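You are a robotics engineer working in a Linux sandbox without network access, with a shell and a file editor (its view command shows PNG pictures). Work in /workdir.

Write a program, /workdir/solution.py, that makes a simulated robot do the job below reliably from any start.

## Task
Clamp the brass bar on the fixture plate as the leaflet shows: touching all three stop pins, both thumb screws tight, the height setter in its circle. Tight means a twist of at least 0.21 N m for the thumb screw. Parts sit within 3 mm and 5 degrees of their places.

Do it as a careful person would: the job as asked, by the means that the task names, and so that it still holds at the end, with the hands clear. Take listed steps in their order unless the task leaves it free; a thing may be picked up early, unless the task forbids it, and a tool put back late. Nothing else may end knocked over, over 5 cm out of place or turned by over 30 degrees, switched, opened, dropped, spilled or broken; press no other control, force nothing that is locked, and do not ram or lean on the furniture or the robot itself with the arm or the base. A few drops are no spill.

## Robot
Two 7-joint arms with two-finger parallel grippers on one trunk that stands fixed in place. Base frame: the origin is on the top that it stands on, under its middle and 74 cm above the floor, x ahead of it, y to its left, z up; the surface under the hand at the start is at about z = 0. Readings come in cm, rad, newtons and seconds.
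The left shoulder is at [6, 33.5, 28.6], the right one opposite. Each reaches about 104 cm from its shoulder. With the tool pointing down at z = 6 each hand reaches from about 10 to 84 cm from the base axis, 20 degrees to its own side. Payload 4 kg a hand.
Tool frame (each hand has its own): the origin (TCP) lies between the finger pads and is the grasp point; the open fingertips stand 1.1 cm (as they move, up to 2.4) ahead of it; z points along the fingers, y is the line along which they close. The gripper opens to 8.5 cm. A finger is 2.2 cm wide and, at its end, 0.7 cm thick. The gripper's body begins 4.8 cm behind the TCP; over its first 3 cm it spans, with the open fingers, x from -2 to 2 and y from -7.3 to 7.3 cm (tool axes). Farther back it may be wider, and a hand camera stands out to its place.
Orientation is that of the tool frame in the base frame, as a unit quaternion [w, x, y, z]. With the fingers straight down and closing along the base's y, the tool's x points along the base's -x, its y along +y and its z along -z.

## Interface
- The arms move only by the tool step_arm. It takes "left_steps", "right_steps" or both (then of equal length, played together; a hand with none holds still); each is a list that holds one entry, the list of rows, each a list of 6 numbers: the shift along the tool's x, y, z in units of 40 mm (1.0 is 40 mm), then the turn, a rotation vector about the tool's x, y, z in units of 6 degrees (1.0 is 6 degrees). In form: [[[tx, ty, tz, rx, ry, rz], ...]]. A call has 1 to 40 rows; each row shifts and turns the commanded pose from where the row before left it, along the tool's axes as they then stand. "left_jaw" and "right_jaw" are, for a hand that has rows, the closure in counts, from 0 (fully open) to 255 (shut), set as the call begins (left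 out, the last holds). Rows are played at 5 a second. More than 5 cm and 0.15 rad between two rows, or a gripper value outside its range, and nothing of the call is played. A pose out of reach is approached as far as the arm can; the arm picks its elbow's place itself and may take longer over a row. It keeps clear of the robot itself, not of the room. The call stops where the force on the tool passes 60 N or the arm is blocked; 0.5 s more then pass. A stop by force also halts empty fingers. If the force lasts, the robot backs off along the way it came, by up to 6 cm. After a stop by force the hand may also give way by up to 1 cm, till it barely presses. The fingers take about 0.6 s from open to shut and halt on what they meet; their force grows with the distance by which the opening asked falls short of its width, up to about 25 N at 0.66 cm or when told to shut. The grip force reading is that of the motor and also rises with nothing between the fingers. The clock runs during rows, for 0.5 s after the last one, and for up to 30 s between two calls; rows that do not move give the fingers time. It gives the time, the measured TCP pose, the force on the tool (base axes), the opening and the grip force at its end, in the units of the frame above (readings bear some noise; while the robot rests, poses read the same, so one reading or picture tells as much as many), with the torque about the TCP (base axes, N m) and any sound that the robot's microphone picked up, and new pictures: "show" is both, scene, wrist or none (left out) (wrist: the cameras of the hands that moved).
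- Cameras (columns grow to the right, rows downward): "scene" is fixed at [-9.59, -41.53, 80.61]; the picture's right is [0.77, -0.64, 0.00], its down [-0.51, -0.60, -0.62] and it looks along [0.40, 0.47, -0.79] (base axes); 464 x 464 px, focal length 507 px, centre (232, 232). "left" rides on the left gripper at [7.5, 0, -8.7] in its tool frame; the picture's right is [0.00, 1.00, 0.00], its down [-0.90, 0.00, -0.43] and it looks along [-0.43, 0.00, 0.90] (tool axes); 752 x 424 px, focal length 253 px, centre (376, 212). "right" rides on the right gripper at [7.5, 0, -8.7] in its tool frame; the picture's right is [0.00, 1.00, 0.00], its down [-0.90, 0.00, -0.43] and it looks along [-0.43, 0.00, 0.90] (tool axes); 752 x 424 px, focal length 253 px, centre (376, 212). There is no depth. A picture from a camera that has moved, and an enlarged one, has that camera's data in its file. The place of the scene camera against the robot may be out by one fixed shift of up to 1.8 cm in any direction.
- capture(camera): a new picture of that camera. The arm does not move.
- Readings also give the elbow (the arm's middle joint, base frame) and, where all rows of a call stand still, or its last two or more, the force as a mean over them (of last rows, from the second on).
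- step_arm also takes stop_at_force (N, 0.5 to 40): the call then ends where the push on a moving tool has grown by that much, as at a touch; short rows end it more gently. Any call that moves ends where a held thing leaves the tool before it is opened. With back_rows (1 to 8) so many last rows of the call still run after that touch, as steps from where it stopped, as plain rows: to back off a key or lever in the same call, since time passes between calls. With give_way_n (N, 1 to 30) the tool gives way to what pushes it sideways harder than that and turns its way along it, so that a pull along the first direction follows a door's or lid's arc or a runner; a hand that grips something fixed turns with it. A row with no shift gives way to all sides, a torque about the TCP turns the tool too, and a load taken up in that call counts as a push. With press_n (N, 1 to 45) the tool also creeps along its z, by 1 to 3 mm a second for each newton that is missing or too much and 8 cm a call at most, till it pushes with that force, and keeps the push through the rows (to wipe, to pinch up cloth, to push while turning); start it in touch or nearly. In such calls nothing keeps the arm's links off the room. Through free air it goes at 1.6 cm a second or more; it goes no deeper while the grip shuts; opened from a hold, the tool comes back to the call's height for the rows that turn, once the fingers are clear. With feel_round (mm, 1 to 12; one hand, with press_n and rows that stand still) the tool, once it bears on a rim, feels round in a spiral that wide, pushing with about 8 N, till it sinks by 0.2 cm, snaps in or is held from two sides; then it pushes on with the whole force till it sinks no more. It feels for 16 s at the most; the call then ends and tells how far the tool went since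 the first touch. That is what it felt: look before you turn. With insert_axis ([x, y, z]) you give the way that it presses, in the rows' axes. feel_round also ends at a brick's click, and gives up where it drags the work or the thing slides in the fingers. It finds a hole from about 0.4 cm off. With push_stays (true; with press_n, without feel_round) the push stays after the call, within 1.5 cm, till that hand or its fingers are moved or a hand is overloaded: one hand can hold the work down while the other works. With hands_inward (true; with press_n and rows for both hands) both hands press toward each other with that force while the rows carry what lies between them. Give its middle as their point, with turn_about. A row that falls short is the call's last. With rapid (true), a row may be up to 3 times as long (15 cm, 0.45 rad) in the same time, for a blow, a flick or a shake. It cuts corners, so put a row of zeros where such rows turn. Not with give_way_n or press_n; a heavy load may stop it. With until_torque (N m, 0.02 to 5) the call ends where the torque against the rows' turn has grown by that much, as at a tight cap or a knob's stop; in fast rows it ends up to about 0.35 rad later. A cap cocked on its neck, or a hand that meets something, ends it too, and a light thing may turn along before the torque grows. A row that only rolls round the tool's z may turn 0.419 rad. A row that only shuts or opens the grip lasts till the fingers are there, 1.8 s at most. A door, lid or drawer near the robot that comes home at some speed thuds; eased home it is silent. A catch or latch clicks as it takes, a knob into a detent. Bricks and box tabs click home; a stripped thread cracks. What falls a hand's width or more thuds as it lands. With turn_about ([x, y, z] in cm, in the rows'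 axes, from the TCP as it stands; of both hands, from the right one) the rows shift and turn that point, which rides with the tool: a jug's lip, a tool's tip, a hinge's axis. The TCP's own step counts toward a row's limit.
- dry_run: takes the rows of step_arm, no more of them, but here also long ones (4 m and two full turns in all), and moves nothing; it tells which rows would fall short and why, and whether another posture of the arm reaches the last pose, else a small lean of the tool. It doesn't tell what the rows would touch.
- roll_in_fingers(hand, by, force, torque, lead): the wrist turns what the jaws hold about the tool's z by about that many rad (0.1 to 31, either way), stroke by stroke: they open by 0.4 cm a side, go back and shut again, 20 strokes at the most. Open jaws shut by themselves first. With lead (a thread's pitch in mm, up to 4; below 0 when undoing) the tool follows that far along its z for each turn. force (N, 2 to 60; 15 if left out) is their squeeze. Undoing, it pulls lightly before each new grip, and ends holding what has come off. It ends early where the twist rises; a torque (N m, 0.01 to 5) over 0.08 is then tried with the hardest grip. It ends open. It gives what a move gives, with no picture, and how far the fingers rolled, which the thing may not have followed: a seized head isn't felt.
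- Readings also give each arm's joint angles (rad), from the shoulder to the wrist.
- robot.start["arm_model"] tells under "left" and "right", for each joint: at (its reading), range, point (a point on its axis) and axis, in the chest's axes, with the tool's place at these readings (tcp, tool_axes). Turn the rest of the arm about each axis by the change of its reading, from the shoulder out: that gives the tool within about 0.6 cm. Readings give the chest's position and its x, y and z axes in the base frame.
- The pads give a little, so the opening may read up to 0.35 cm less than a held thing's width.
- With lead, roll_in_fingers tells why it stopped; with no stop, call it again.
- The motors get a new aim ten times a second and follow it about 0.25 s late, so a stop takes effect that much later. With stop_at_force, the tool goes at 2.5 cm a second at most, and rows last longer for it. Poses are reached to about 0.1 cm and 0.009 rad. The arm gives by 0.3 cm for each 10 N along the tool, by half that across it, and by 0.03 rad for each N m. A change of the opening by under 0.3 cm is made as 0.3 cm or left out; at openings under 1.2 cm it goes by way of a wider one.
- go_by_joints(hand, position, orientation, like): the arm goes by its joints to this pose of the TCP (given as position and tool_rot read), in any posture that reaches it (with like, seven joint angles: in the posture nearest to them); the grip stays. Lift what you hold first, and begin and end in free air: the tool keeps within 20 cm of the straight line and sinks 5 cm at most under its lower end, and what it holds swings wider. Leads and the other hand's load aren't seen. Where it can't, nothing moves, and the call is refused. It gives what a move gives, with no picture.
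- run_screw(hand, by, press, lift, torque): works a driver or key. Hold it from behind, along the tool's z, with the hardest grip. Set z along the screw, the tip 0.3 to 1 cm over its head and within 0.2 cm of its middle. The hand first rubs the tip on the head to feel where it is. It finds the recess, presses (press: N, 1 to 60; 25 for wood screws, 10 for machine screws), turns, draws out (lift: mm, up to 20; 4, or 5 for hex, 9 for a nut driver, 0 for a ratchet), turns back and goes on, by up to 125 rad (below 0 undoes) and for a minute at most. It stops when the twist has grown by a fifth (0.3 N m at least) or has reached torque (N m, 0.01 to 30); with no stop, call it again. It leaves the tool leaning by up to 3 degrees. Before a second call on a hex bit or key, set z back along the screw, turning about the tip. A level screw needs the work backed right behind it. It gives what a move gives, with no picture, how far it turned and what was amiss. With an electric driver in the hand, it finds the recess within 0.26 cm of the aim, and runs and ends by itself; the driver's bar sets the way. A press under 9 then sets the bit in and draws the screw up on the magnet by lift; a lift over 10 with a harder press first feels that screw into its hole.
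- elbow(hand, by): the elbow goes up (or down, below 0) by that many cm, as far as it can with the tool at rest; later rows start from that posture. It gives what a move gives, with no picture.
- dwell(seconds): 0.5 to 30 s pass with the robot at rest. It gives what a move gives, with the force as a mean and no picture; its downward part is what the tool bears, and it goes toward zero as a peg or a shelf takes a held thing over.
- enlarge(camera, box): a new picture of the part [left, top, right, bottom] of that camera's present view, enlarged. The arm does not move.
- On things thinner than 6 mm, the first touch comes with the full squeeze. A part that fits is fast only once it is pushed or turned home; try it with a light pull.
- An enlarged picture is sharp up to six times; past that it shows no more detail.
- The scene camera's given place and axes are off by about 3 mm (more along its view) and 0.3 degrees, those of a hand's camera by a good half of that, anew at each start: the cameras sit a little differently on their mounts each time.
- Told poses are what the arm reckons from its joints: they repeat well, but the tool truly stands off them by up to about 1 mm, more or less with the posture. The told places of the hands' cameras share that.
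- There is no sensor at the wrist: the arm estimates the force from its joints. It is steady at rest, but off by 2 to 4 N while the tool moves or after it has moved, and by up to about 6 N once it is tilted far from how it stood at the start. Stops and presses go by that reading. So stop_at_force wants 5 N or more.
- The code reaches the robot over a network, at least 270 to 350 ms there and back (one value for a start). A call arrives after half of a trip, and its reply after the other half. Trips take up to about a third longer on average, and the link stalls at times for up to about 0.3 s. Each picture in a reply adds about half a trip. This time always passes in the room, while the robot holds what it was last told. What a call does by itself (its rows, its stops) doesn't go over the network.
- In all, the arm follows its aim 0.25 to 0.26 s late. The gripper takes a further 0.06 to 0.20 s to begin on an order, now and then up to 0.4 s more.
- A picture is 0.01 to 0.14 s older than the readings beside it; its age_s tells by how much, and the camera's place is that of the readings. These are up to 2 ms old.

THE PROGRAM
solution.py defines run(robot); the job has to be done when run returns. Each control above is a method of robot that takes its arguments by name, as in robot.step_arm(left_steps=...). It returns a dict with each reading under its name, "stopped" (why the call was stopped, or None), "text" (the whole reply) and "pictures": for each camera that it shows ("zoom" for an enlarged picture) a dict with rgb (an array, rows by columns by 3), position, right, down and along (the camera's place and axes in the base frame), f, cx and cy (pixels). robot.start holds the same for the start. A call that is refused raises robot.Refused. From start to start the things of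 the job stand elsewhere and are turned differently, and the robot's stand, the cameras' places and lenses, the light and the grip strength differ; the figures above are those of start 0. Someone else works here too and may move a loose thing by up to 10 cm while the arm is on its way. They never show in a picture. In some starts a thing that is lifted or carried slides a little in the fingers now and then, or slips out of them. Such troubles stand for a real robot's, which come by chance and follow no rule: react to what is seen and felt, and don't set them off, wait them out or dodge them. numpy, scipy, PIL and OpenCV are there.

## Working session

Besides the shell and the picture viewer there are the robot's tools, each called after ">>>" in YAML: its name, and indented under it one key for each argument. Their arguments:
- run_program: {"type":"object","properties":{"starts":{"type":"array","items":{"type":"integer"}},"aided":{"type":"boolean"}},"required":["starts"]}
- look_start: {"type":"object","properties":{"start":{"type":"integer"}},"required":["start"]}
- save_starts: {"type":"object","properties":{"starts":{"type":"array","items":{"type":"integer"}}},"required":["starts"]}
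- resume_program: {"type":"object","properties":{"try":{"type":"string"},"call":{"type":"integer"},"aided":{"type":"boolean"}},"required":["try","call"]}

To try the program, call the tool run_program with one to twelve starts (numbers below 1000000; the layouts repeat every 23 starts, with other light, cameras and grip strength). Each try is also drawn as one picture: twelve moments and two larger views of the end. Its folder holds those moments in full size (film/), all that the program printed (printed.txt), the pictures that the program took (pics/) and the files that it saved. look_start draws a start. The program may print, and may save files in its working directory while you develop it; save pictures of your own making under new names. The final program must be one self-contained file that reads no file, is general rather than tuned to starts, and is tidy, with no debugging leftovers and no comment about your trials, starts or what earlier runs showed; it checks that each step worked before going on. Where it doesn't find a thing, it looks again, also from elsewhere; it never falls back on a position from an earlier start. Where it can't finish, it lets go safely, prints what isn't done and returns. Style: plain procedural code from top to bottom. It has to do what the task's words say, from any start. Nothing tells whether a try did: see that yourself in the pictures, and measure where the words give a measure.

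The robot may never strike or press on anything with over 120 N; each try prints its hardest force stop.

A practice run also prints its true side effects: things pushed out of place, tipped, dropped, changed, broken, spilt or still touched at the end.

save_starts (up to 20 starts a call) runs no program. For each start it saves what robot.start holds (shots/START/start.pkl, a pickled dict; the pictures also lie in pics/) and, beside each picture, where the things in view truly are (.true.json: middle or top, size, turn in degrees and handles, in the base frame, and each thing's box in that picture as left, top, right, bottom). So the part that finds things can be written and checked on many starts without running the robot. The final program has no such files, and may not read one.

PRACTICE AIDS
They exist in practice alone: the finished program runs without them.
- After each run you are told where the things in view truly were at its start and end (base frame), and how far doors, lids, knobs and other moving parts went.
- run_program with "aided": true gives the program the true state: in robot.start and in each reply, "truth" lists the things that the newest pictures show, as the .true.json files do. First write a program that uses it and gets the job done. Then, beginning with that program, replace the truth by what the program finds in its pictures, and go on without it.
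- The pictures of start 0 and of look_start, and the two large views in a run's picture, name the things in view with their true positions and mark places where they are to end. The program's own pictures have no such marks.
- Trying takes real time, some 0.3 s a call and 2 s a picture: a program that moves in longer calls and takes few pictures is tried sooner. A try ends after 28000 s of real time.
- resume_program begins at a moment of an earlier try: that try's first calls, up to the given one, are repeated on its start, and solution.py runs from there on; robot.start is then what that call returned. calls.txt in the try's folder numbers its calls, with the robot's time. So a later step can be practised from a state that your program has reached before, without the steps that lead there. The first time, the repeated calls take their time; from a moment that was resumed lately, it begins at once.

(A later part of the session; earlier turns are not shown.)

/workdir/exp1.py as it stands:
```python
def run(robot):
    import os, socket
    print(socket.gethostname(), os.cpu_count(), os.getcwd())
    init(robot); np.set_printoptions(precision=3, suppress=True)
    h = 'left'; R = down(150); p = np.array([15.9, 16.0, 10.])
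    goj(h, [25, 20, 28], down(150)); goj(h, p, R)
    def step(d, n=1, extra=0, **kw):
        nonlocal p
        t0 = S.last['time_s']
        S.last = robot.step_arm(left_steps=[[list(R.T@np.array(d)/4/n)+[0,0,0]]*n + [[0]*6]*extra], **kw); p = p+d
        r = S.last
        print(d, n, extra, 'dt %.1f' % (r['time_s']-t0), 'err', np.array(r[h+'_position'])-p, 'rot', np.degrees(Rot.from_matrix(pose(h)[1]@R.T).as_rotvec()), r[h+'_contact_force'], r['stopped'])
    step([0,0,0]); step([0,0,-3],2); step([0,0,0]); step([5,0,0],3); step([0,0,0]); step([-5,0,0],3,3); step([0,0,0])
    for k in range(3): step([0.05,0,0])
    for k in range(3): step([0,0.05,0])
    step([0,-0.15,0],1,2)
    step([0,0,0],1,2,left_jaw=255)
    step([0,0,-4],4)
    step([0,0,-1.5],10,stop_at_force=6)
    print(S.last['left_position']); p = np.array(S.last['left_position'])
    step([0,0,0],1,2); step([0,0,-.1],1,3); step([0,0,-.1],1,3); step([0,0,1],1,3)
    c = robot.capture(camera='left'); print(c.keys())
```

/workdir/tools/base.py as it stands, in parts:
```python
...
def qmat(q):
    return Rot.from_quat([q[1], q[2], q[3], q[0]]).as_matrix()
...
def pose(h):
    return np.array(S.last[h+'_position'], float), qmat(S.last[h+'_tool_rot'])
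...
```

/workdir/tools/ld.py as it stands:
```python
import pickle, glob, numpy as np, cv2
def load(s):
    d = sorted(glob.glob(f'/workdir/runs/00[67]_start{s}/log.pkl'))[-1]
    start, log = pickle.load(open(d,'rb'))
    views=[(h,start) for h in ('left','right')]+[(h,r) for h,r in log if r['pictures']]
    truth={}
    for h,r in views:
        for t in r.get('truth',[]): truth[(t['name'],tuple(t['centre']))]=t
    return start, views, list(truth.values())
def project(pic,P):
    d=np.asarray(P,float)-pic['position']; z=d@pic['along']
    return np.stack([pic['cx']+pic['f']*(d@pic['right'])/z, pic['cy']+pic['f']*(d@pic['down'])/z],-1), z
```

```bash
cd /workdir; head -12 runs/009_start0/printed.txt
```

```text
vm 2 /workdir/runs/009_start0
left dt 8.8 dq 2.75 qerr 0.03 perr [ 0.04 -0.02  0.03] rerr 0.0034 None
left dt 6.1 dq 0.81 qerr 1.50 perr [ 0.07 -0.13  0.05] rerr 0.0086 None
[0, 0, 0] 1 0 dt 1.1 err [ 0.07 -0.12  0.05] rot [0.421 0.243 0.093] [0.2, -0.9, -0.5] None
[0, 0, -3] 2 0 dt 1.2 err [ 0.13 -0.26  2.39] rot [0.561 0.324 0.093] [0.0, -1.0, 0.1] None
[0, 0, 0] 1 0 dt 1.1 err [ 0.14 -0.26  2.41] rot [0.532 0.213 0.093] [-0.1, -1.0, 0.2] None
[5, 0, 0] 3 0 dt 1.5 err [ 0.13 -0.21  2.42] rot [ 0.48   0.464 -0.018] [-0.6, -0.7, 0.2] None
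[0, 0, 0] 1 0 dt 1.1 err [ 0.15 -0.22  2.43] rot [ 0.421  0.243 -0.018] [-0.6, -0.7, 0.2] None
[-5, 0, 0] 3 3 dt 2.1 err [ 0.18 -0.23  2.4 ] rot [0.421 0.243 0.093] [1.6, -0.6, -0.7] None
[0, 0, 0] 1 0 dt 1.1 err [ 0.17 -0.23  2.4 ] rot [0.421 0.243 0.093] [1.7, -0.6, -0.7] None
[0.05, 0, 0] 1 0 dt 1.1 err [ 0.12 -0.23  2.4 ] rot [0.421 0.243 0.093] [1.6, -0.8, -0.7] None
[0.05, 0, 0] 1 0 dt 1.1 err [ 0.15 -0.31  2.39] rot [0.421 0.243 0.093] [1.2, -0.4, -0.7] None
```

```bash
cd /workdir
python3 - <<'E'
import sys; sys.path.insert(0,'tools')
from ld import *
from base import *
np.set_printoptions(precision=2,suppress=True,linewidth=170)
log=pickle.load(open('runs/008_start0/log.pkl','rb'))
for k,r,p in log[6::3]:
    h='right'; R=qmat(r[h+'_tool_rot'])
    A=np.array([p['right'],p['down'],p['along']]); R2=A.T@np.array([[0,1,0],[-0.9026,0,-0.4305],[-0.4305,0,0.9026]])
    print(R2.T@(p['position']-r[h+'_position']), p['position']-r[h+'_position']-R2@[7.5,0,-8.7],np.degrees(Rot.from_matrix(R.T@R2).as_rotvec()))
for s in (4,):
    start,views,truth=load(s)
    for h,r in views:
        if h!='right': continue
        p=r['pictures'][h]
        A=np.array([p['right'],p['down'],p['along']]); R2=A.T@np.array([[0,1,0],[-0.9026,0,-0.4305],[-0.4305,0,0.9026]])
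        print(r[h+'_position'],p['position']-r[h+'_position']-R2@[7.5,0,-8.7])
E
sed -i 's/p = np.array(\[15.9, 16.0, 10.\])/p = np.array([26, 2.0, 12.])/; s/goj(h, \[25, 20, 28\], down(150)); //' exp1.py; cat tools/base.py exp1.py > solution.py
```

```text
[ 7.58 -0.   -8.69] [-0.04  0.07 -0.01] [0.11 0.03 0.04]
[ 7.55 -0.06 -8.7 ] [-0.03  0.07 -0.  ] [ 0.02 -0.11 -0.06]
[ 7.51 -0.05 -8.72] [0.   0.05 0.02] [-0.12 -0.03 -0.03]
[ 7.44 -0.02 -8.71] [-0.02  0.06  0.01] [ 0.    0.08 -0.03]
[ 7.43  0.08 -8.68] [-0.04  0.1  -0.02] [-0.02  0.03  0.06]
[43.31, -15.48, 30.93] [-0.15 -0.05 -0.  ]
[37.91, -30.04, 32.03] [-0.12 -0.04  0.02]
[40.1, -8.05, 32.06] [-0.14 -0.07 -0.01]
[24.03, -9.94, 31.93] [-0.12 -0.04  0.01]
[19.9, -11.98, 32.01] [-0.1  -0.05 -0.  ]
[36.13, -41.99, 31.98] [-0.1  -0.03 -0.03]
[19.93, -51.99, 32.01] [-0.08 -0.06  0.02]
```

>>> run_program:
  starts: [0]

```text
start 0: the program ran to its end; ended at 42 s after 23 calls; force stops 0; side effects: none; picture: runs/010_start0/film.png
truly, at the start (base frame, cm): rest button middle [18.8, 21.4, 1.1], turned 131.0 degrees; stop pin middle [15.9, 7.4, 1.8], turned 129.0 degrees; rest button middle [35.8, 4.4, 0.7], turned 79.0 degrees; stop pin middle [35.9, 14.6, 1.8], turned 34.0 degrees; rest button middle [40.9, 9.9, 1.1], turned 30.0 degrees; stop pin middle [40.0, 16.9, 1.8], turned 1.0 degrees; brass bar middle [22.3, -18.2, 0.6], turned -97.0 degrees; heel post middle [32.2, 18.6, 2.1], turned -118.0 degrees; clamp strap middle [12.5, 1.1, 0.6], turned 44.0 degrees; heel post middle [35.8, 0.5, 2.1], turned 142.0 degrees; clamp strap middle [38.2, -18.5, 0.6], turned 23.0 degrees; height setter middle [8.5, -21.8, 1.0], turned 27.0 degrees; thumb screw middle [37.6, -6.1, 1.6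], turned 140.0 degrees; thumb screw middle [8.3, -9.8, 1.6], turned 72.0 degrees; clamping leaflet middle [55.9, 6.6, 13.3], turned -96.0 degrees
truly, at the end (base frame, cm): rest button middle [18.8, 21.4, 1.1], turned 131.0 degrees; stop pin middle [15.9, 7.4, 1.8], turned 129.0 degrees; rest button middle [35.8, 4.4, 0.7], turned 79.0 degrees; stop pin middle [35.9, 14.6, 1.8], turned 34.0 degrees; rest button middle [40.9, 9.9, 1.1], turned 30.0 degrees; stop pin middle [40.0, 16.9, 1.8], turned 1.0 degrees; brass bar middle [22.3, -18.2, 0.6], turned -97.0 degrees; heel post middle [32.2, 18.6, 2.1], turned -118.0 degrees; clamp strap middle [12.5, 1.1, 0.6], turned 44.0 degrees; heel post middle [35.8, 0.5, 2.1], turned 142.0 degrees; clamp strap middle [38.2, -18.5, 0.6], turned 23.0 degrees; height setter middle [8.5, -21.8, 1.0], turned 27.0 degrees; thumb screw middle [37.6, -6.1, 1.6], turned 140.0 degrees; thumb screw middle [8.3, -9.8, 1.6], turned 72.0 degrees; clamping leaflet middle [55.9, 6.6, 13.3], turned -96.0 degrees
vm 2 /workdir/runs/010_start0
left dt 10.0 dq 3.15 qerr 0.02 perr [0.04 0.03 0.  ] rerr 0.0020 None
[0, 0, 0] 1 0 dt 1.1 err [0.05 0.02 0.01] rot [ 0.03   0.111 -0.018] [1.2, -1.1, -0.5] None
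[0, 0, -3] 2 0 dt 1.3 err [ 0.03  0.01 -0.06] rot [ 0.059  0.221 -0.018] [0.3, -1.0, -1.1] None
[0, 0, 0] 1 0 dt 1.3 err [ 0.03  0.01 -0.01] rot [ 0.03   0.111 -0.018] [0.2, -1.1, -1.1] None
[5, 0, 0] 3 0 dt 1.5 err [0.01 0.04 0.02] rot [ 0.059  0.221 -0.018] [-0.5, -0.7, -1.8] None
[0, 0, 0] 1 0 dt 1.2 err [-0.01  0.03  0.03] rot [ 0.03   0.111 -0.018] [-0.6, -0.7, -1.7] None
[-5, 0, 0] 3 3 dt 2.2 err [ 0.04  0.04 -0.05] rot [ 0.03   0.111 -0.018] [0.8, -1.1, -1.2] None
[0, 0, 0] 1 0 dt 1.2 err [ 0.04  0.05 -0.06] rot [ 0.03   0.111 -0.018] [0.7, -0.9, -1.2] None
[0.05, 0, 0] 1 0 dt 1.1 err [-0.01  0.04 -0.05] rot [ 0.03   0.111 -0.018] [0.9, -0.9, -1.4] None
[0.05, 0, 0] 1 0 dt 1.0 err [ 0.02 -0.04 -0.01] rot [ 0.03   0.111 -0.018] [0.9, -0.9, -1.0] None
[0.05, 0, 0] 1 0 dt 1.2 err [-0.07 -0.02  0.  ] rot [ 0.03   0.111 -0.018] [1.0, -0.8, -1.0] None
[0, 0.05, 0] 1 0 dt 1.1 err [ 0.01  0.01 -0.06] rot [ 0.03   0.111 -0.018] [0.4, -1.0, -1.2] None
[0, 0.05, 0] 1 0 dt 1.0 err [ 0.01 -0.05 -0.05] rot [ 0.03   0.111 -0.018] [0.4, -1.1, -1.1] None
[0, 0.05, 0] 1 0 dt 1.2 err [ 0.01 -0.1  -0.05] rot [ 0.03   0.111 -0.018] [0.3, -1.1, -1.1] None
[0, -0.15, 0] 1 2 dt 1.5 err [ 0.02 -0.01 -0.05] rot [ 0.03   0.111 -0.018] [0.7, -0.9, -1.4] None
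[0, 0, 0] 1 2 dt 2.2 err [ 0.02 -0.02 -0.05] rot [ 0.03   0.111 -0.018] [0.8, -1.0, -1.4] None
[0, 0, -4] 4 0 dt 1.8 err [-0.04  0.03 -0.03] rot [ 0.059  0.221 -0.018] [1.0, -0.6, 0.5] None
[0, 0, -1.5] 10 0 dt 2.3 err [0.01 0.01 0.9 ] rot [ 0.03   0.111 -0.018] [1.1, -0.6, 0.7] stopped in row 7 (left hand): the force on the tool changed by as much as was asked; the commanded pose now lies on the row's line, as far along as the tool got
[26.16, 2.01, 4.4]
[0, 0, 0] 1 2 dt 1.4 err [ 0.01 -0.01  0.  ] rot [ 0.03   0.111 -0.018] [1.2, -0.7, 0.4] None
[0, 0, -0.1] 1 3 dt 1.7 err [ 0.   -0.01  0.1 ] rot [ 0.03   0.111 -0.018] [0.7, -0.3, 2.9] None
[0, 0, -0.1] 1 3 dt 1.8 err [ 0.   -0.01  0.2 ] rot [-0.111  0.03  -0.018] [0.4, 0.3, 5.3] None
[0, 0, 1] 1 3 dt 1.7 err [-0.04  0.02  0.02] rot [ 0.03   0.111 -0.018] [0.9, -0.4, -1.5] None
dict_keys(['stopped', 'text', 'taken', 'pictures'])
```

```bash
cd /workdir; head -4 runs/010_start0/printed.txt
```

```text
vm 2 /workdir/runs/010_start0
left dt 10.0 dq 3.15 qerr 0.02 perr [0.04 0.03 0.  ] rerr 0.0020 None
[0, 0, 0] 1 0 dt 1.1 err [0.05 0.02 0.01] rot [ 0.03   0.111 -0.018] [1.2, -1.1, -0.5] None
[0, 0, -3] 2 0 dt 1.3 err [ 0.03  0.01 -0.06] rot [ 0.059  0.221 -0.018] [0.3, -1.0, -1.1] None
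```

```bash
cd /workdir; ls; cat tools/base.py; cat tools/ld.py; cat tools/truths.py; cat tools/mont.py
```

```text
exp1.py
pics
runs
shots
solution.py
start0
tools
view
import numpy as np, cv2, pickle, time
from scipy.spatial.transform import Rotation as Rot

def qmat(q):
    return Rot.from_quat([q[1], q[2], q[3], q[0]]).as_matrix()
def down(yaw_deg, tilt_deg=0.0):
    R0 = np.diag([-1.0, 1.0, -1.0])
    return Rot.from_euler('z', yaw_deg, degrees=True).as_matrix() @ R0 @ Rot.from_euler('y', tilt_deg, degrees=True).as_matrix()
class S: pass
def init(robot):
    S.robot = robot; S.last = robot.start
    S.cmd = {h: (np.array(robot.start[h+'_position'], float), qmat(robot.start[h+'_tool_rot'])) for h in ('left','right')}
def pose(h):
    return np.array(S.last[h+'_position'], float), qmat(S.last[h+'_tool_rot'])
def rows_to(p0, R0, p1, R1, step=3.0, turn=0.12):
    rv = Rot.from_matrix(R0.T @ R1).as_rotvec()
    n = int(max(1, np.ceil(np.linalg.norm(p1-p0)/step), np.ceil(np.linalg.norm(rv)/turn)))
    rows = []; R = R0
    for i in range(n):
        rows.append(list(R.T @ (p1-p0)/n/4.0) + list(np.degrees(rv/n)/6.0))
        R = R @ Rot.from_rotvec(rv/n).as_matrix()
    return [[float(v) for v in r] for r in rows]
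def move(h, p, R=None, jaw=None, step=3.0, turn=0.12, **kw):
    p0, R0 = pose(h)
    if R is None: R = R0
    rows = rows_to(p0, R0, np.array(p, float), R, step, turn)
    while rows:
        a = {h+'_steps': [rows[:40]]}
        if jaw is not None: a[h+'_jaw'] = int(jaw)
        a.update(kw)
        S.last = S.robot.step_arm(**a); rows = rows[40:]
        if S.last['stopped']: print('stopped', S.last['stopped']); break
    return S.last
def brief(h, tag=''):
    r = S.last
    print(tag, 't', r['time_s'], h, r[h+'_position'], r[h+'_tool_rot'], 'F', r[h+'_contact_force'], 'T', r[h+'_ft_torque'], 'open', r[h+'_opening'], 'grip', r[h+'_grip_force'], r['stopped'])
def rz(a): return Rot.from_euler('z', a).as_matrix()
def ry(a): return Rot.from_euler('y', a).as_matrix()
def ik(h, p, R, j3=0.0):
    s = 1 if h == 'left' else -1
    L1, L2, L3 = 42.08, 31.43, 30.95
    d = np.array(p, float) - L3*R[:, 2] - [6, 33*s, 28.59]
    q4 = np.arccos(np.clip((d@d-L1*L1-L2*L2)/(2*L1*L2), -1, 1))
    v = np.array([L2*np.sin(q4)*np.cos(j3), L2*np.sin(q4)*np.sin(j3), L1+L2*np.cos(q4)])
    q2 = np.arccos(np.clip(d[2]/np.hypot(v[0], v[2]), -1, 1)) - np.arctan2(v[0], v[2])
    az = np.arctan2(d[1], d[0]) - np.arctan2(v[1], np.cos(q2)*v[0]+np.sin(q2)*v[2])
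    M = (rz(az)@ry(q2)@rz(j3)@ry(q4)).T @ R @ np.diag([-1., -1, 1])
    a, b, c = Rot.from_matrix(M).as_euler('ZYZ')
    w = lambda x: (x+np.pi) % (2*np.pi) - np.pi
    sols = [np.array([-s*az, q2, s*j3, q4, s*a, b, s*c]), np.array([-s*az, q2, s*j3, q4, s*w(a+np.pi), -b, s*w(c+np.pi)])]
    return sorted(sols, key=lambda q: abs(q[4])+10*(abs(q[6])>3.0))
def goj(h, p, R, j3=0.0, say=True):
    q = ik(h, p, R, j3)[0]; q0 = np.array(S.last[h+'_joint angles']); t0 = S.last['time_s']
    x, y, z, w = Rot.from_matrix(R).as_quat()
    try:
        S.last = S.robot.go_by_joints(hand=h, position=[float(v) for v in p], orientation=[float(w), float(x), float(y), float(z)], like=[float(v) for v in q])
    except S.robot.Refused as e:
        print('refused', p, q.round(2), e); return
    r = S.last
    if say: print(h, 'dt %.1f dq %.2f' % (r['time_s']-t0, abs(q-q0).max()), 'qerr %.2f' % abs(q-r[h+'_joint angles']).max(), 'perr', (np.array(r[h+'_position'])-p).round(2), 'rerr %.4f' % Rot.from_matrix(R.T@pose(h)[1]).magnitude(), r['stopped'])
    return r
def px(pic, P):
    d = np.array(P, float) - pic['position']
    z = d @ pic['along']
    return pic['cx'] + pic['f']*(d @ pic['right'])/z, pic['cy'] + pic['f']*(d @ pic['down'])/z
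def campic(h):
    p, R = pose(h)
    return dict(position=p+R@[7.5,0,-8.7], right=R@[0,1,0], down=R@[-0.9027,0,-0.4302], along=R@[-0.4302,0,0.9027], f=252.9, cx=376, cy=212)
def zoom(h, P, w):
    u, v = px(campic(h), P); hh = w*424/752
    l = int(np.clip(u-w/2, 0, 752-w)); t = int(np.clip(v-hh/2, 0, 424-hh))
    return S.robot.enlarge(camera=h, box=[l, t, int(l+w), int(t+hh)])['pictures']['zoom']
def jaw(h, c, n=4):
    S.last = S.robot.step_arm(**{h+'_steps': [[[0]*6]*n], h+'_jaw': int(c)}); return S.last
import pickle, glob, numpy as np, cv2
def load(s):
    d = sorted(glob.glob(f'/workdir/runs/00[67]_start{s}/log.pkl'))[-1]
    start, log = pickle.load(open(d,'rb'))
    views=[(h,start) for h in ('left','right')]+[(h,r) for h,r in log if r['pictures']]
    truth={}
    for h,r in views:
        for t in r.get('truth',[]): truth[(t['name'],tuple(t['centre']))]=t
    return start, views, list(truth.values())
def project(pic,P):
    d=np.asarray(P,float)-pic['position']; z=d@pic['along']
    return np.stack([pic['cx']+pic['f']*(d@pic['right'])/z, pic['cy']+pic['f']*(d@pic['down'])/z],-1), z
import json,sys,glob
for s in sys.argv[1:]:
    seen={}
    for c in ['scene','left','right']:
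        for t in json.load(open(f'shots/{s}/pics/000_{c}.true.json'))['things']:
            seen[(t['name'],tuple(t['centre']))]=t
    print('start',s)
    for k in sorted(seen):
        t=seen[k]; print('   ',t['name'],t['centre'],t['size'],'yaw',t['yaw'],'tilt',t['tilt'],{a:b for a,b in t.items() if a not in('name','centre','size','yaw','tilt','box')})
import sys
from PIL import Image, ImageDraw
out=sys.argv[1]; cols=int(sys.argv[2]); scale=float(sys.argv[3]); fs=sys.argv[4:]
ims=[]
for f in fs:
    im=Image.open(f).convert('RGB')
    if im.size[0]!=im.size[1]: im=im.rotate(180)
    im=im.resize((int(im.size[0]*scale),int(im.size[1]*scale)),Image.LANCZOS)
    ImageDraw.Draw(im).text((3,3),f.split('/')[-1],fill=(0,255,0)); ims.append(im)
w=max(i.size[0] for i in ims); h=max(i.size[1] for i in ims)
M=Image.new('RGB',(w*cols,h*((len(ims)+cols-1)//cols)))
for i,im in enumerate(ims): M.paste(im,(w*(i%cols),h*(i//cols)))
M.save(out)
```

View /workdir/start0/pics/000_scene.png

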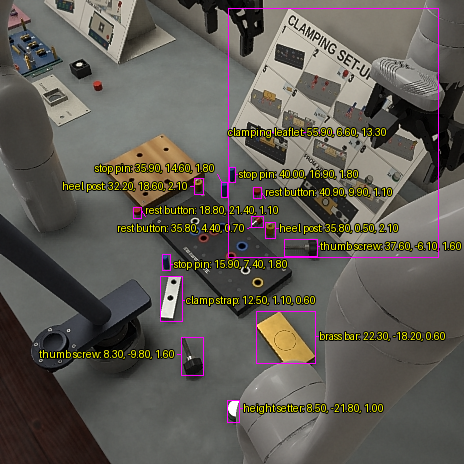

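```bash
cd /workdir; ls runs; ls view; ls runs/00[1-5]*/pics | head -80; python3 tools/truths.py 0 1 2 | cut -c1-200
```

```text
002_start1
004_start0
005_start0
006_start9
007_start0
007_start1
007_start10
007_start11
007_start2
007_start3
007_start4
007_start5
007_start6
007_start7
007_start8
008_start0
009_start0
010_start0
a.png
b.png
ba.pkl
holes.png
m0.png
m1.png
runs/002_start1/pics:
000_left.json
000_left.png
000_right.json
000_right.png
000_scene.json
000_scene.png

runs/004_start0/pics:
000_left.json
000_left.png
000_right.json
000_right.png
000_scene.json
000_scene.png
002_right.json
002_right.png
004_right.json
004_right.png
005_zoom.json
005_zoom.png
006_zoom.json
006_zoom.png
007_zoom.json
007_zoom.png
008_zoom.json
008_zoom.png
009_zoom.json
009_zoom.png
010_right.json
010_right.png
012_right.json
012_right.png
013_zoom.json
013_zoom.png

runs/005_start0/pics:
000_left.json
000_left.png
000_right.json
000_right.png
000_scene.json
000_scene.png
004_right.json
004_right.png
005_zoom.json
005_zoom.png
006_zoom.json
006_zoom.png
007_zoom.json
007_zoom.png
008_zoom.json
008_zoom.png
011_right.json
011_right.png
012_zoom.json
012_zoom.png
013_zoom.json
013_zoom.png
014_zoom.json
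014_zoom.png
015_zoom.json
015_zoom.png
start 0
    brass bar [22.3, -18.2, 0.6] [10.0, 5.0, 1.2] yaw -97.0 tilt 0 {'foot_top_z': [0.0, 1.2]}
    clamp strap [12.5, 1.1, 0.6] [8.6, 2.4, 1.2] yaw 44.0 tilt 0 {'foot_top_z': [0.0, 1.2]}
    clamp strap [38.2, -18.5, 0.6] [8.6, 2.4, 1.2] yaw 23.0 tilt 0 {'foot_top_z': [0.0, 1.2]}
    clamping leaflet [55.9, 6.6, 13.3] [42.0, 19.3, 26.5] yaw -96.0 tilt 0 {'foot_top_z': [0.0, 26.5]}
    heel post [32.2, 18.6, 2.1] [1.8, 1.8, 4.2] yaw -118.0 tilt 0 {'foot_top_z': [0.0, 4.2]}
    heel post [35.8, 0.5, 2.1] [1.8, 1.8, 4.2] yaw 142.0 tilt 0 {'foot_top_z': [0.0, 4.2]}
    height setter [8.5, -21.8, 1.0] [3.0, 3.0, 2.0] yaw 27.0 tilt 0 {'foot_top_z': [0.0, 2.0]}
    rest button [18.8, 21.4, 1.1] [1.6, 1.6, 2.2] yaw 131.0 tilt 0 {'foot_top_z': [0.0, 2.2]}
    rest button [35.8, 4.4, 0.7] [1.6, 1.6, 2.2] yaw 79.0 tilt 75 {'foot_top_z': [-0.6, 2.1]}
    rest button [40.9, 9.9, 1.1] [1.6, 1.6, 2.2] yaw 30.0 tilt 0 {'foot_top_z': [0.0, 2.2]}
    stop pin [15.9, 7.4, 1.8] [1.2, 1.2, 3.6] yaw 129.0 tilt 0 {'foot_top_z': [0.0, 3.6]}
    stop pin [35.9, 14.6, 1.8] [1.2, 1.2, 3.6] yaw 34.0 tilt 0 {'foot_top_z': [0.0, 3.6]}
    stop pin [40.0, 16.9, 1.8] [1.2, 1.2, 3.6] yaw 1.0 tilt 0 {'foot_top_z': [0.0, 3.6]}
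    thumb screw [8.3, -9.8, 1.6] [3.1, 3.1, 6.1] yaw 72.0 tilt 90 {'foot_top_z': [0.0, 3.1]}
    thumb screw [37.6, -6.1, 1.6] [3.1, 3.1, 6.1] yaw 140.0 tilt 90 {'foot_top_z': [0.0, 3.1]}
start 1
    brass bar [7.8, -19.3, 0.6] [10.0, 5.0, 1.2] yaw 147.0 tilt 0 {'foot_top_z': [0.0, 1.2]}
    clamp strap [25.0, -20.0, 0.6] [8.6, 2.4, 1.2] yaw 173.0 tilt 0 {'foot_top_z': [0.0, 1.2]}
    clamp strap [39.5, -44.2, 0.6] [8.6, 2.4, 1.2] yaw -102.0 tilt 0 {'foot_top_z': [0.0, 1.2]}
    clamping leaflet [61.5, 1.3, 13.3] [42.0, 19.3, 26.5] yaw -92.0 tilt 0 {'foot_top_z': [0.0, 26.5]}
    heel post [27.5, 29.2, 3.1] [1.8, 1.8, 4.2] yaw 179.0 tilt 0 {'foot_top_z': [1.0, 5.2]}
    heel post [47.4, 15.1, 2.1] [1.8, 1.8, 4.2] yaw 139.0 tilt 0 {'foot_top_z': [0.0, 4.2]}
    height setter [41.5, -10.6, 1.0] [3.0, 3.0, 2.0] yaw -142.0 tilt 0 {'foot_top_z': [0.0, 2.0]}
    rest button [19.1, 4.9, 1.1] [1.6, 1.6, 2.2] yaw -20.0 tilt 0 {'foot_top_z': [0.0, 2.2]}
    rest button [19.9, 25.7, 1.1] [1.6, 1.6, 2.2] yaw -179.0 tilt 0 {'foot_top_z': [0.0, 2.2]}
    rest button [46.6, 9.7, 1.1] [1.6, 1.6, 2.2] yaw -127.0 tilt 0 {'foot_top_z': [0.0, 2.2]}
    speed knob [39.5, 58.5, 0.9] [2.0, 2.0, 1.8] yaw -90.0 tilt 0 {'foot_top_z': [0.0, 1.8]}
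    stop pin [17.0, 11.5, 1.8] [1.2, 1.2, 3.6] yaw 163.0 tilt 0 {'foot_top_z': [0.0, 3.6]}
    stop pin [20.4, 14.8, 1.8] [1.2, 1.2, 3.6] yaw 28.0 tilt 0 {'foot_top_z': [0.0, 3.6]}
    stop pin [42.3, 13.9, 1.8] [1.2, 1.2, 3.6] yaw -101.0 tilt 0 {'foot_top_z': [0.0, 3.6]}
    thumb screw [28.2, -27.9, 1.6] [3.1, 3.1, 6.1] yaw -112.0 tilt 90 {'foot_top_z': [0.0, 3.1]}
    thumb screw [39.3, -21.6, 1.6] [3.1, 3.1, 6.1] yaw -44.0 tilt 90 {'foot_top_z': [0.0, 3.1]}
start 2
    brass bar [26.1, -45.7, 0.6] [10.0, 5.0, 1.2] yaw 14.0 tilt 0 {'foot_top_z': [0.0, 1.2]}
    clamp strap [14.7, -9.9, 0.6] [8.6, 2.4, 1.2] yaw 136.0 tilt 0 {'foot_top_z': [0.0, 1.2]}
    clamp strap [26.3, -34.2, 0.6] [8.6, 2.4, 1.2] yaw 42.0 tilt 0 {'foot_top_z': [0.0, 1.2]}
    clamping leaflet [58.5, 10.0, 13.3] [42.0, 19.3, 26.5] yaw -90.0 tilt 0 {'foot_top_z': [0.0, 26.5]}
    heel post [37.1, 38.3, 2.1] [1.8, 1.8, 4.2] yaw 148.0 tilt 0 {'foot_top_z': [0.0, 4.2]}
    heel post [41.8, 9.2, 2.1] [1.8, 1.8, 4.2] yaw -100.0 tilt 0 {'foot_top_z': [0.0, 4.2]}
    height setter [55.9, -15.4, 1.0] [3.0, 3.0, 2.0] yaw 175.0 tilt 0 {'foot_top_z': [0.0, 2.0]}
    rest button [40.7, 2.9, 1.1] [1.6, 1.6, 2.2] yaw -16.0 tilt 0 {'foot_top_z': [0.0, 2.2]}
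    rest button [43.4, -0.7, 1.1] [1.6, 1.6, 2.2] yaw 74.0 tilt 0 {'foot_top_z': [0.0, 2.2]}
    rest button [44.9, 23.3, 1.1] [1.6, 1.6, 2.2] yaw 23.0 tilt 0 {'foot_top_z': [0.0, 2.2]}
    stop pin [26.3, -15.1, 1.8] [1.2, 1.2, 3.6] yaw 33.0 tilt 0 {'foot_top_z': [0.0, 3.6]}
    stop pin [45.7, 20.0, 1.8] [1.2, 1.2, 3.6] yaw -165.0 tilt 0 {'foot_top_z': [0.0, 3.6]}
    thumb screw [32.6, -21.8, 1.6] [3.1, 3.1, 6.1] yaw 146.0 tilt 90 {'foot_top_z': [0.0, 3.1]}
    thumb screw [38.2, -40.1, 1.6] [3.1, 3.1, 6.1] yaw 132.0 tilt 90 {'foot_top_z': [0.0, 3.1]}
```

```bash
cd /workdir; cat > tools/t2.py <<'E'
import sys; sys.path.insert(0,'tools')
from ld import *
for s in range(12):
    start,views,truth=load(s)
    print('start',s,len(truth))
    seen=set()
    out=[]
    for t in sorted(truth,key=lambda t:t['name']):
        k=(t['name'],tuple(np.round(np.array(t['centre'])[:2]/0.6)))
        if k in seen: continue
        seen.add(k)
        out.append('%s(%.0f,%.0f,%.1f%s)'%(t['name'].split()[-1],*t['centre'],' t%d'%t['tilt'] if t['tilt']>3 else ''))
    print(' '.join(out))
E
python3 tools/t2.py
```

```text
start 0 18
bar(22,-18,0.6) strap(12,1,0.6) strap(38,-18,0.6) leaflet(56,7,13.3) cover(24,66,0.8) fan(34,72,1.4) post(32,19,2.1) post(36,0,2.1) setter(8,-22,1.0) button(19,21,1.1) button(36,4,0.7 t75) button(41,10,1.1) knob(34,64,0.9) pin(16,7,1.8) pin(36,15,1.8) pin(40,17,1.8) screw(38,-6,1.6 t90) screw(8,-10,1.6 t90)
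start 1 17
bar(8,-19,0.6) strap(40,-44,0.6) strap(25,-20,0.6) leaflet(62,1,13.3) cover(29,62,0.8) post(28,29,3.1) post(47,15,2.1) setter(42,-11,1.0) button(20,26,1.1) button(19,5,1.1) button(47,10,1.1) knob(40,58,0.9) pin(17,12,1.8) pin(42,14,1.8) pin(20,15,1.8) screw(39,-22,1.6 t90) screw(28,-28,1.6 t90)
start 2 18
bar(26,-46,0.6) strap(26,-34,0.6) strap(15,-10,0.6) leaflet(58,10,13.3) cover(29,62,0.8) fan(40,67,1.4) post(42,9,2.1) post(37,38,2.1) setter(56,-15,1.0) button(43,-1,1.1) button(41,3,1.1) button(45,23,1.1) knob(40,58,0.9) pin(46,20,1.8) pin(26,-15,1.8) pin(21,3,1.8) screw(33,-22,1.6 t90) screw(38,-40,1.6 t90)
start 3 17
bar(13,9,0.6) strap(55,-16,0.6) strap(42,-12,0.6) leaflet(59,12,13.3) cover(29,72,0.8) post(22,24,2.1) post(42,41,2.1) setter(16,-8,1.0) button(43,16,1.1) button(20,42,1.1) button(10,26,1.1) knob(40,68,0.9) pin(20,11,1.8) pin(43,47,1.8) pin(38,25,1.8) screw(31,-13,1.6 t90) screw(15,-17,1.6 t90)
start 4 18
bar(17,-27,0.6) strap(44,6,0.6) strap(40,-44,0.6) leaflet(60,-5,13.3) cover(29,62,0.8) fan(40,67,1.4) post(33,19,3.1) post(22,24,2.1) setter(41,-25,1.0) button(19,10,1.1) button(46,18,1.1) button(47,24,1.1) knob(40,58,0.9) pin(22,40,1.8) pin(26,16,1.8) pin(22,28,1.8) screw(23,-42,1.6 t90) screw(40,-13,1.1 t76)
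start 5 18
bar(42,-36,0.6) strap(52,-22,0.6) strap(32,-13,0.6) leaflet(59,12,13.3) cover(29,72,0.8) fan(40,77,1.4) post(44,19,2.1) post(44,15,2.1) setter(26,-24,1.0) button(27,43,1.1) button(19,16,1.1) button(45,35,1.1) knob(40,68,0.9) pin(25,47,1.8) pin(40,44,0.6 t90) pin(45,28,1.8) screw(16,-27,1.6 t90) screw(43,9,1.6 t90)
start 6 18
bar(30,-23,0.6) strap(38,-26,0.6) strap(17,-4,0.6) leaflet(56,-6,13.3) cover(29,62,0.8) fan(40,67,1.4) post(34,36,2.1) post(13,21,2.1) setter(11,-26,1.0) button(16,5,1.1) button(28,36,1.1 t180) button(16,29,1.1) knob(40,58,0.9) pin(48,23,1.8) pin(57,23,1.8) pin(42,18,1.8) screw(5,-18,1.6 t90) screw(40,-42,1.6 t90)
start 7 18
bar(30,-53,0.6) strap(27,-29,0.6) strap(45,-32,0.6) leaflet(62,-10,13.3) cover(29,52,0.8) fan(40,57,1.4) post(34,4,2.1) post(12,19,2.1) setter(14,-36,1.0) button(46,16,1.1) button(15,10,1.1) button(20,-1,1.1) knob(40,48,0.9) pin(5,9,1.8) pin(22,8,0.6 t90) pin(50,26,1.8) screw(48,-45,1.6 t90) screw(38,-36,1.6 t90)
start 8 18
bar(23,-46,0.6) strap(48,-50,0.6) strap(42,-25,0.6) leaflet(62,-16,13.3) cover(29,52,0.8) fan(40,57,1.4) post(49,1,2.1) post(49,11,2.1) setter(12,-10,1.0) button(9,18,1.1) button(14,-2,1.1) button(19,-12,1.1 t180) knob(40,48,0.9) pin(10,10,1.8) pin(47,15,1.8) pin(17,25,1.8) screw(17,-33,1.6 t90) screw(32,-32,1.6 t90)
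start 9 18
bar(18,-31,0.6) strap(-4,-43,0.6) strap(35,-24,0.6) leaflet(52,-10,13.3) cover(19,52,0.8) fan(30,57,1.4) post(24,-14,2.9) post(23,25,2.1) setter(34,-51,1.0) button(28,5,1.1) button(38,-10,1.1) button(31,-19,1.1) knob(30,48,0.9) pin(42,15,1.8) pin(34,2,1.8) pin(9,-19,1.8) screw(9,-14,1.6 t90) screw(22,-54,1.6 t90)
start 10 17
bar(20,-23,0.6) strap(17,-5,0.6) strap(34,-32,0.6) leaflet(57,12,13.3) cover(29,72,0.8) post(33,51,2.1) post(20,19,2.1) setter(30,-17,1.0) button(12,15,1.1) button(27,43,1.1) button(20,2,1.1) knob(40,68,0.9) pin(40,13,0.6 t90) pin(41,22,1.8) pin(45,17,0.6 t90) screw(40,-3,1.6 t90) screw(45,-16,1.6 t90)
start 11 18
bar(13,-22,0.6) strap(42,-45,0.6) strap(42,-2,0.6) leaflet(57,-9,13.3) cover(24,62,0.8) fan(34,67,1.4) post(25,15,2.1) post(10,-3,2.1) setter(38,-26,1.0) button(39,7,1.1) button(3,20,1.1) button(15,14,1.1) knob(34,58,0.9) pin(43,14,1.8) pin(40,28,1.8) pin(15,6,1.8) screw(16,-36,1.6 t90) screw(22,-28,1.6 t90)
```

```bash
cd /workdir; python3 tools/mont.py view/m0.png 2 1.0 runs/004_start0/pics/00{5,6,7,8,9}_zoom.png runs/004_start0/pics/013_zoom.png; python3 tools/mont.py view/m1.png 2 1.0 runs/005_start0/pics/00{5,6,7,8}_zoom.png runs/005_start0/pics/01{2,3,4,5}_zoom.png
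```

```text
(no output)
```

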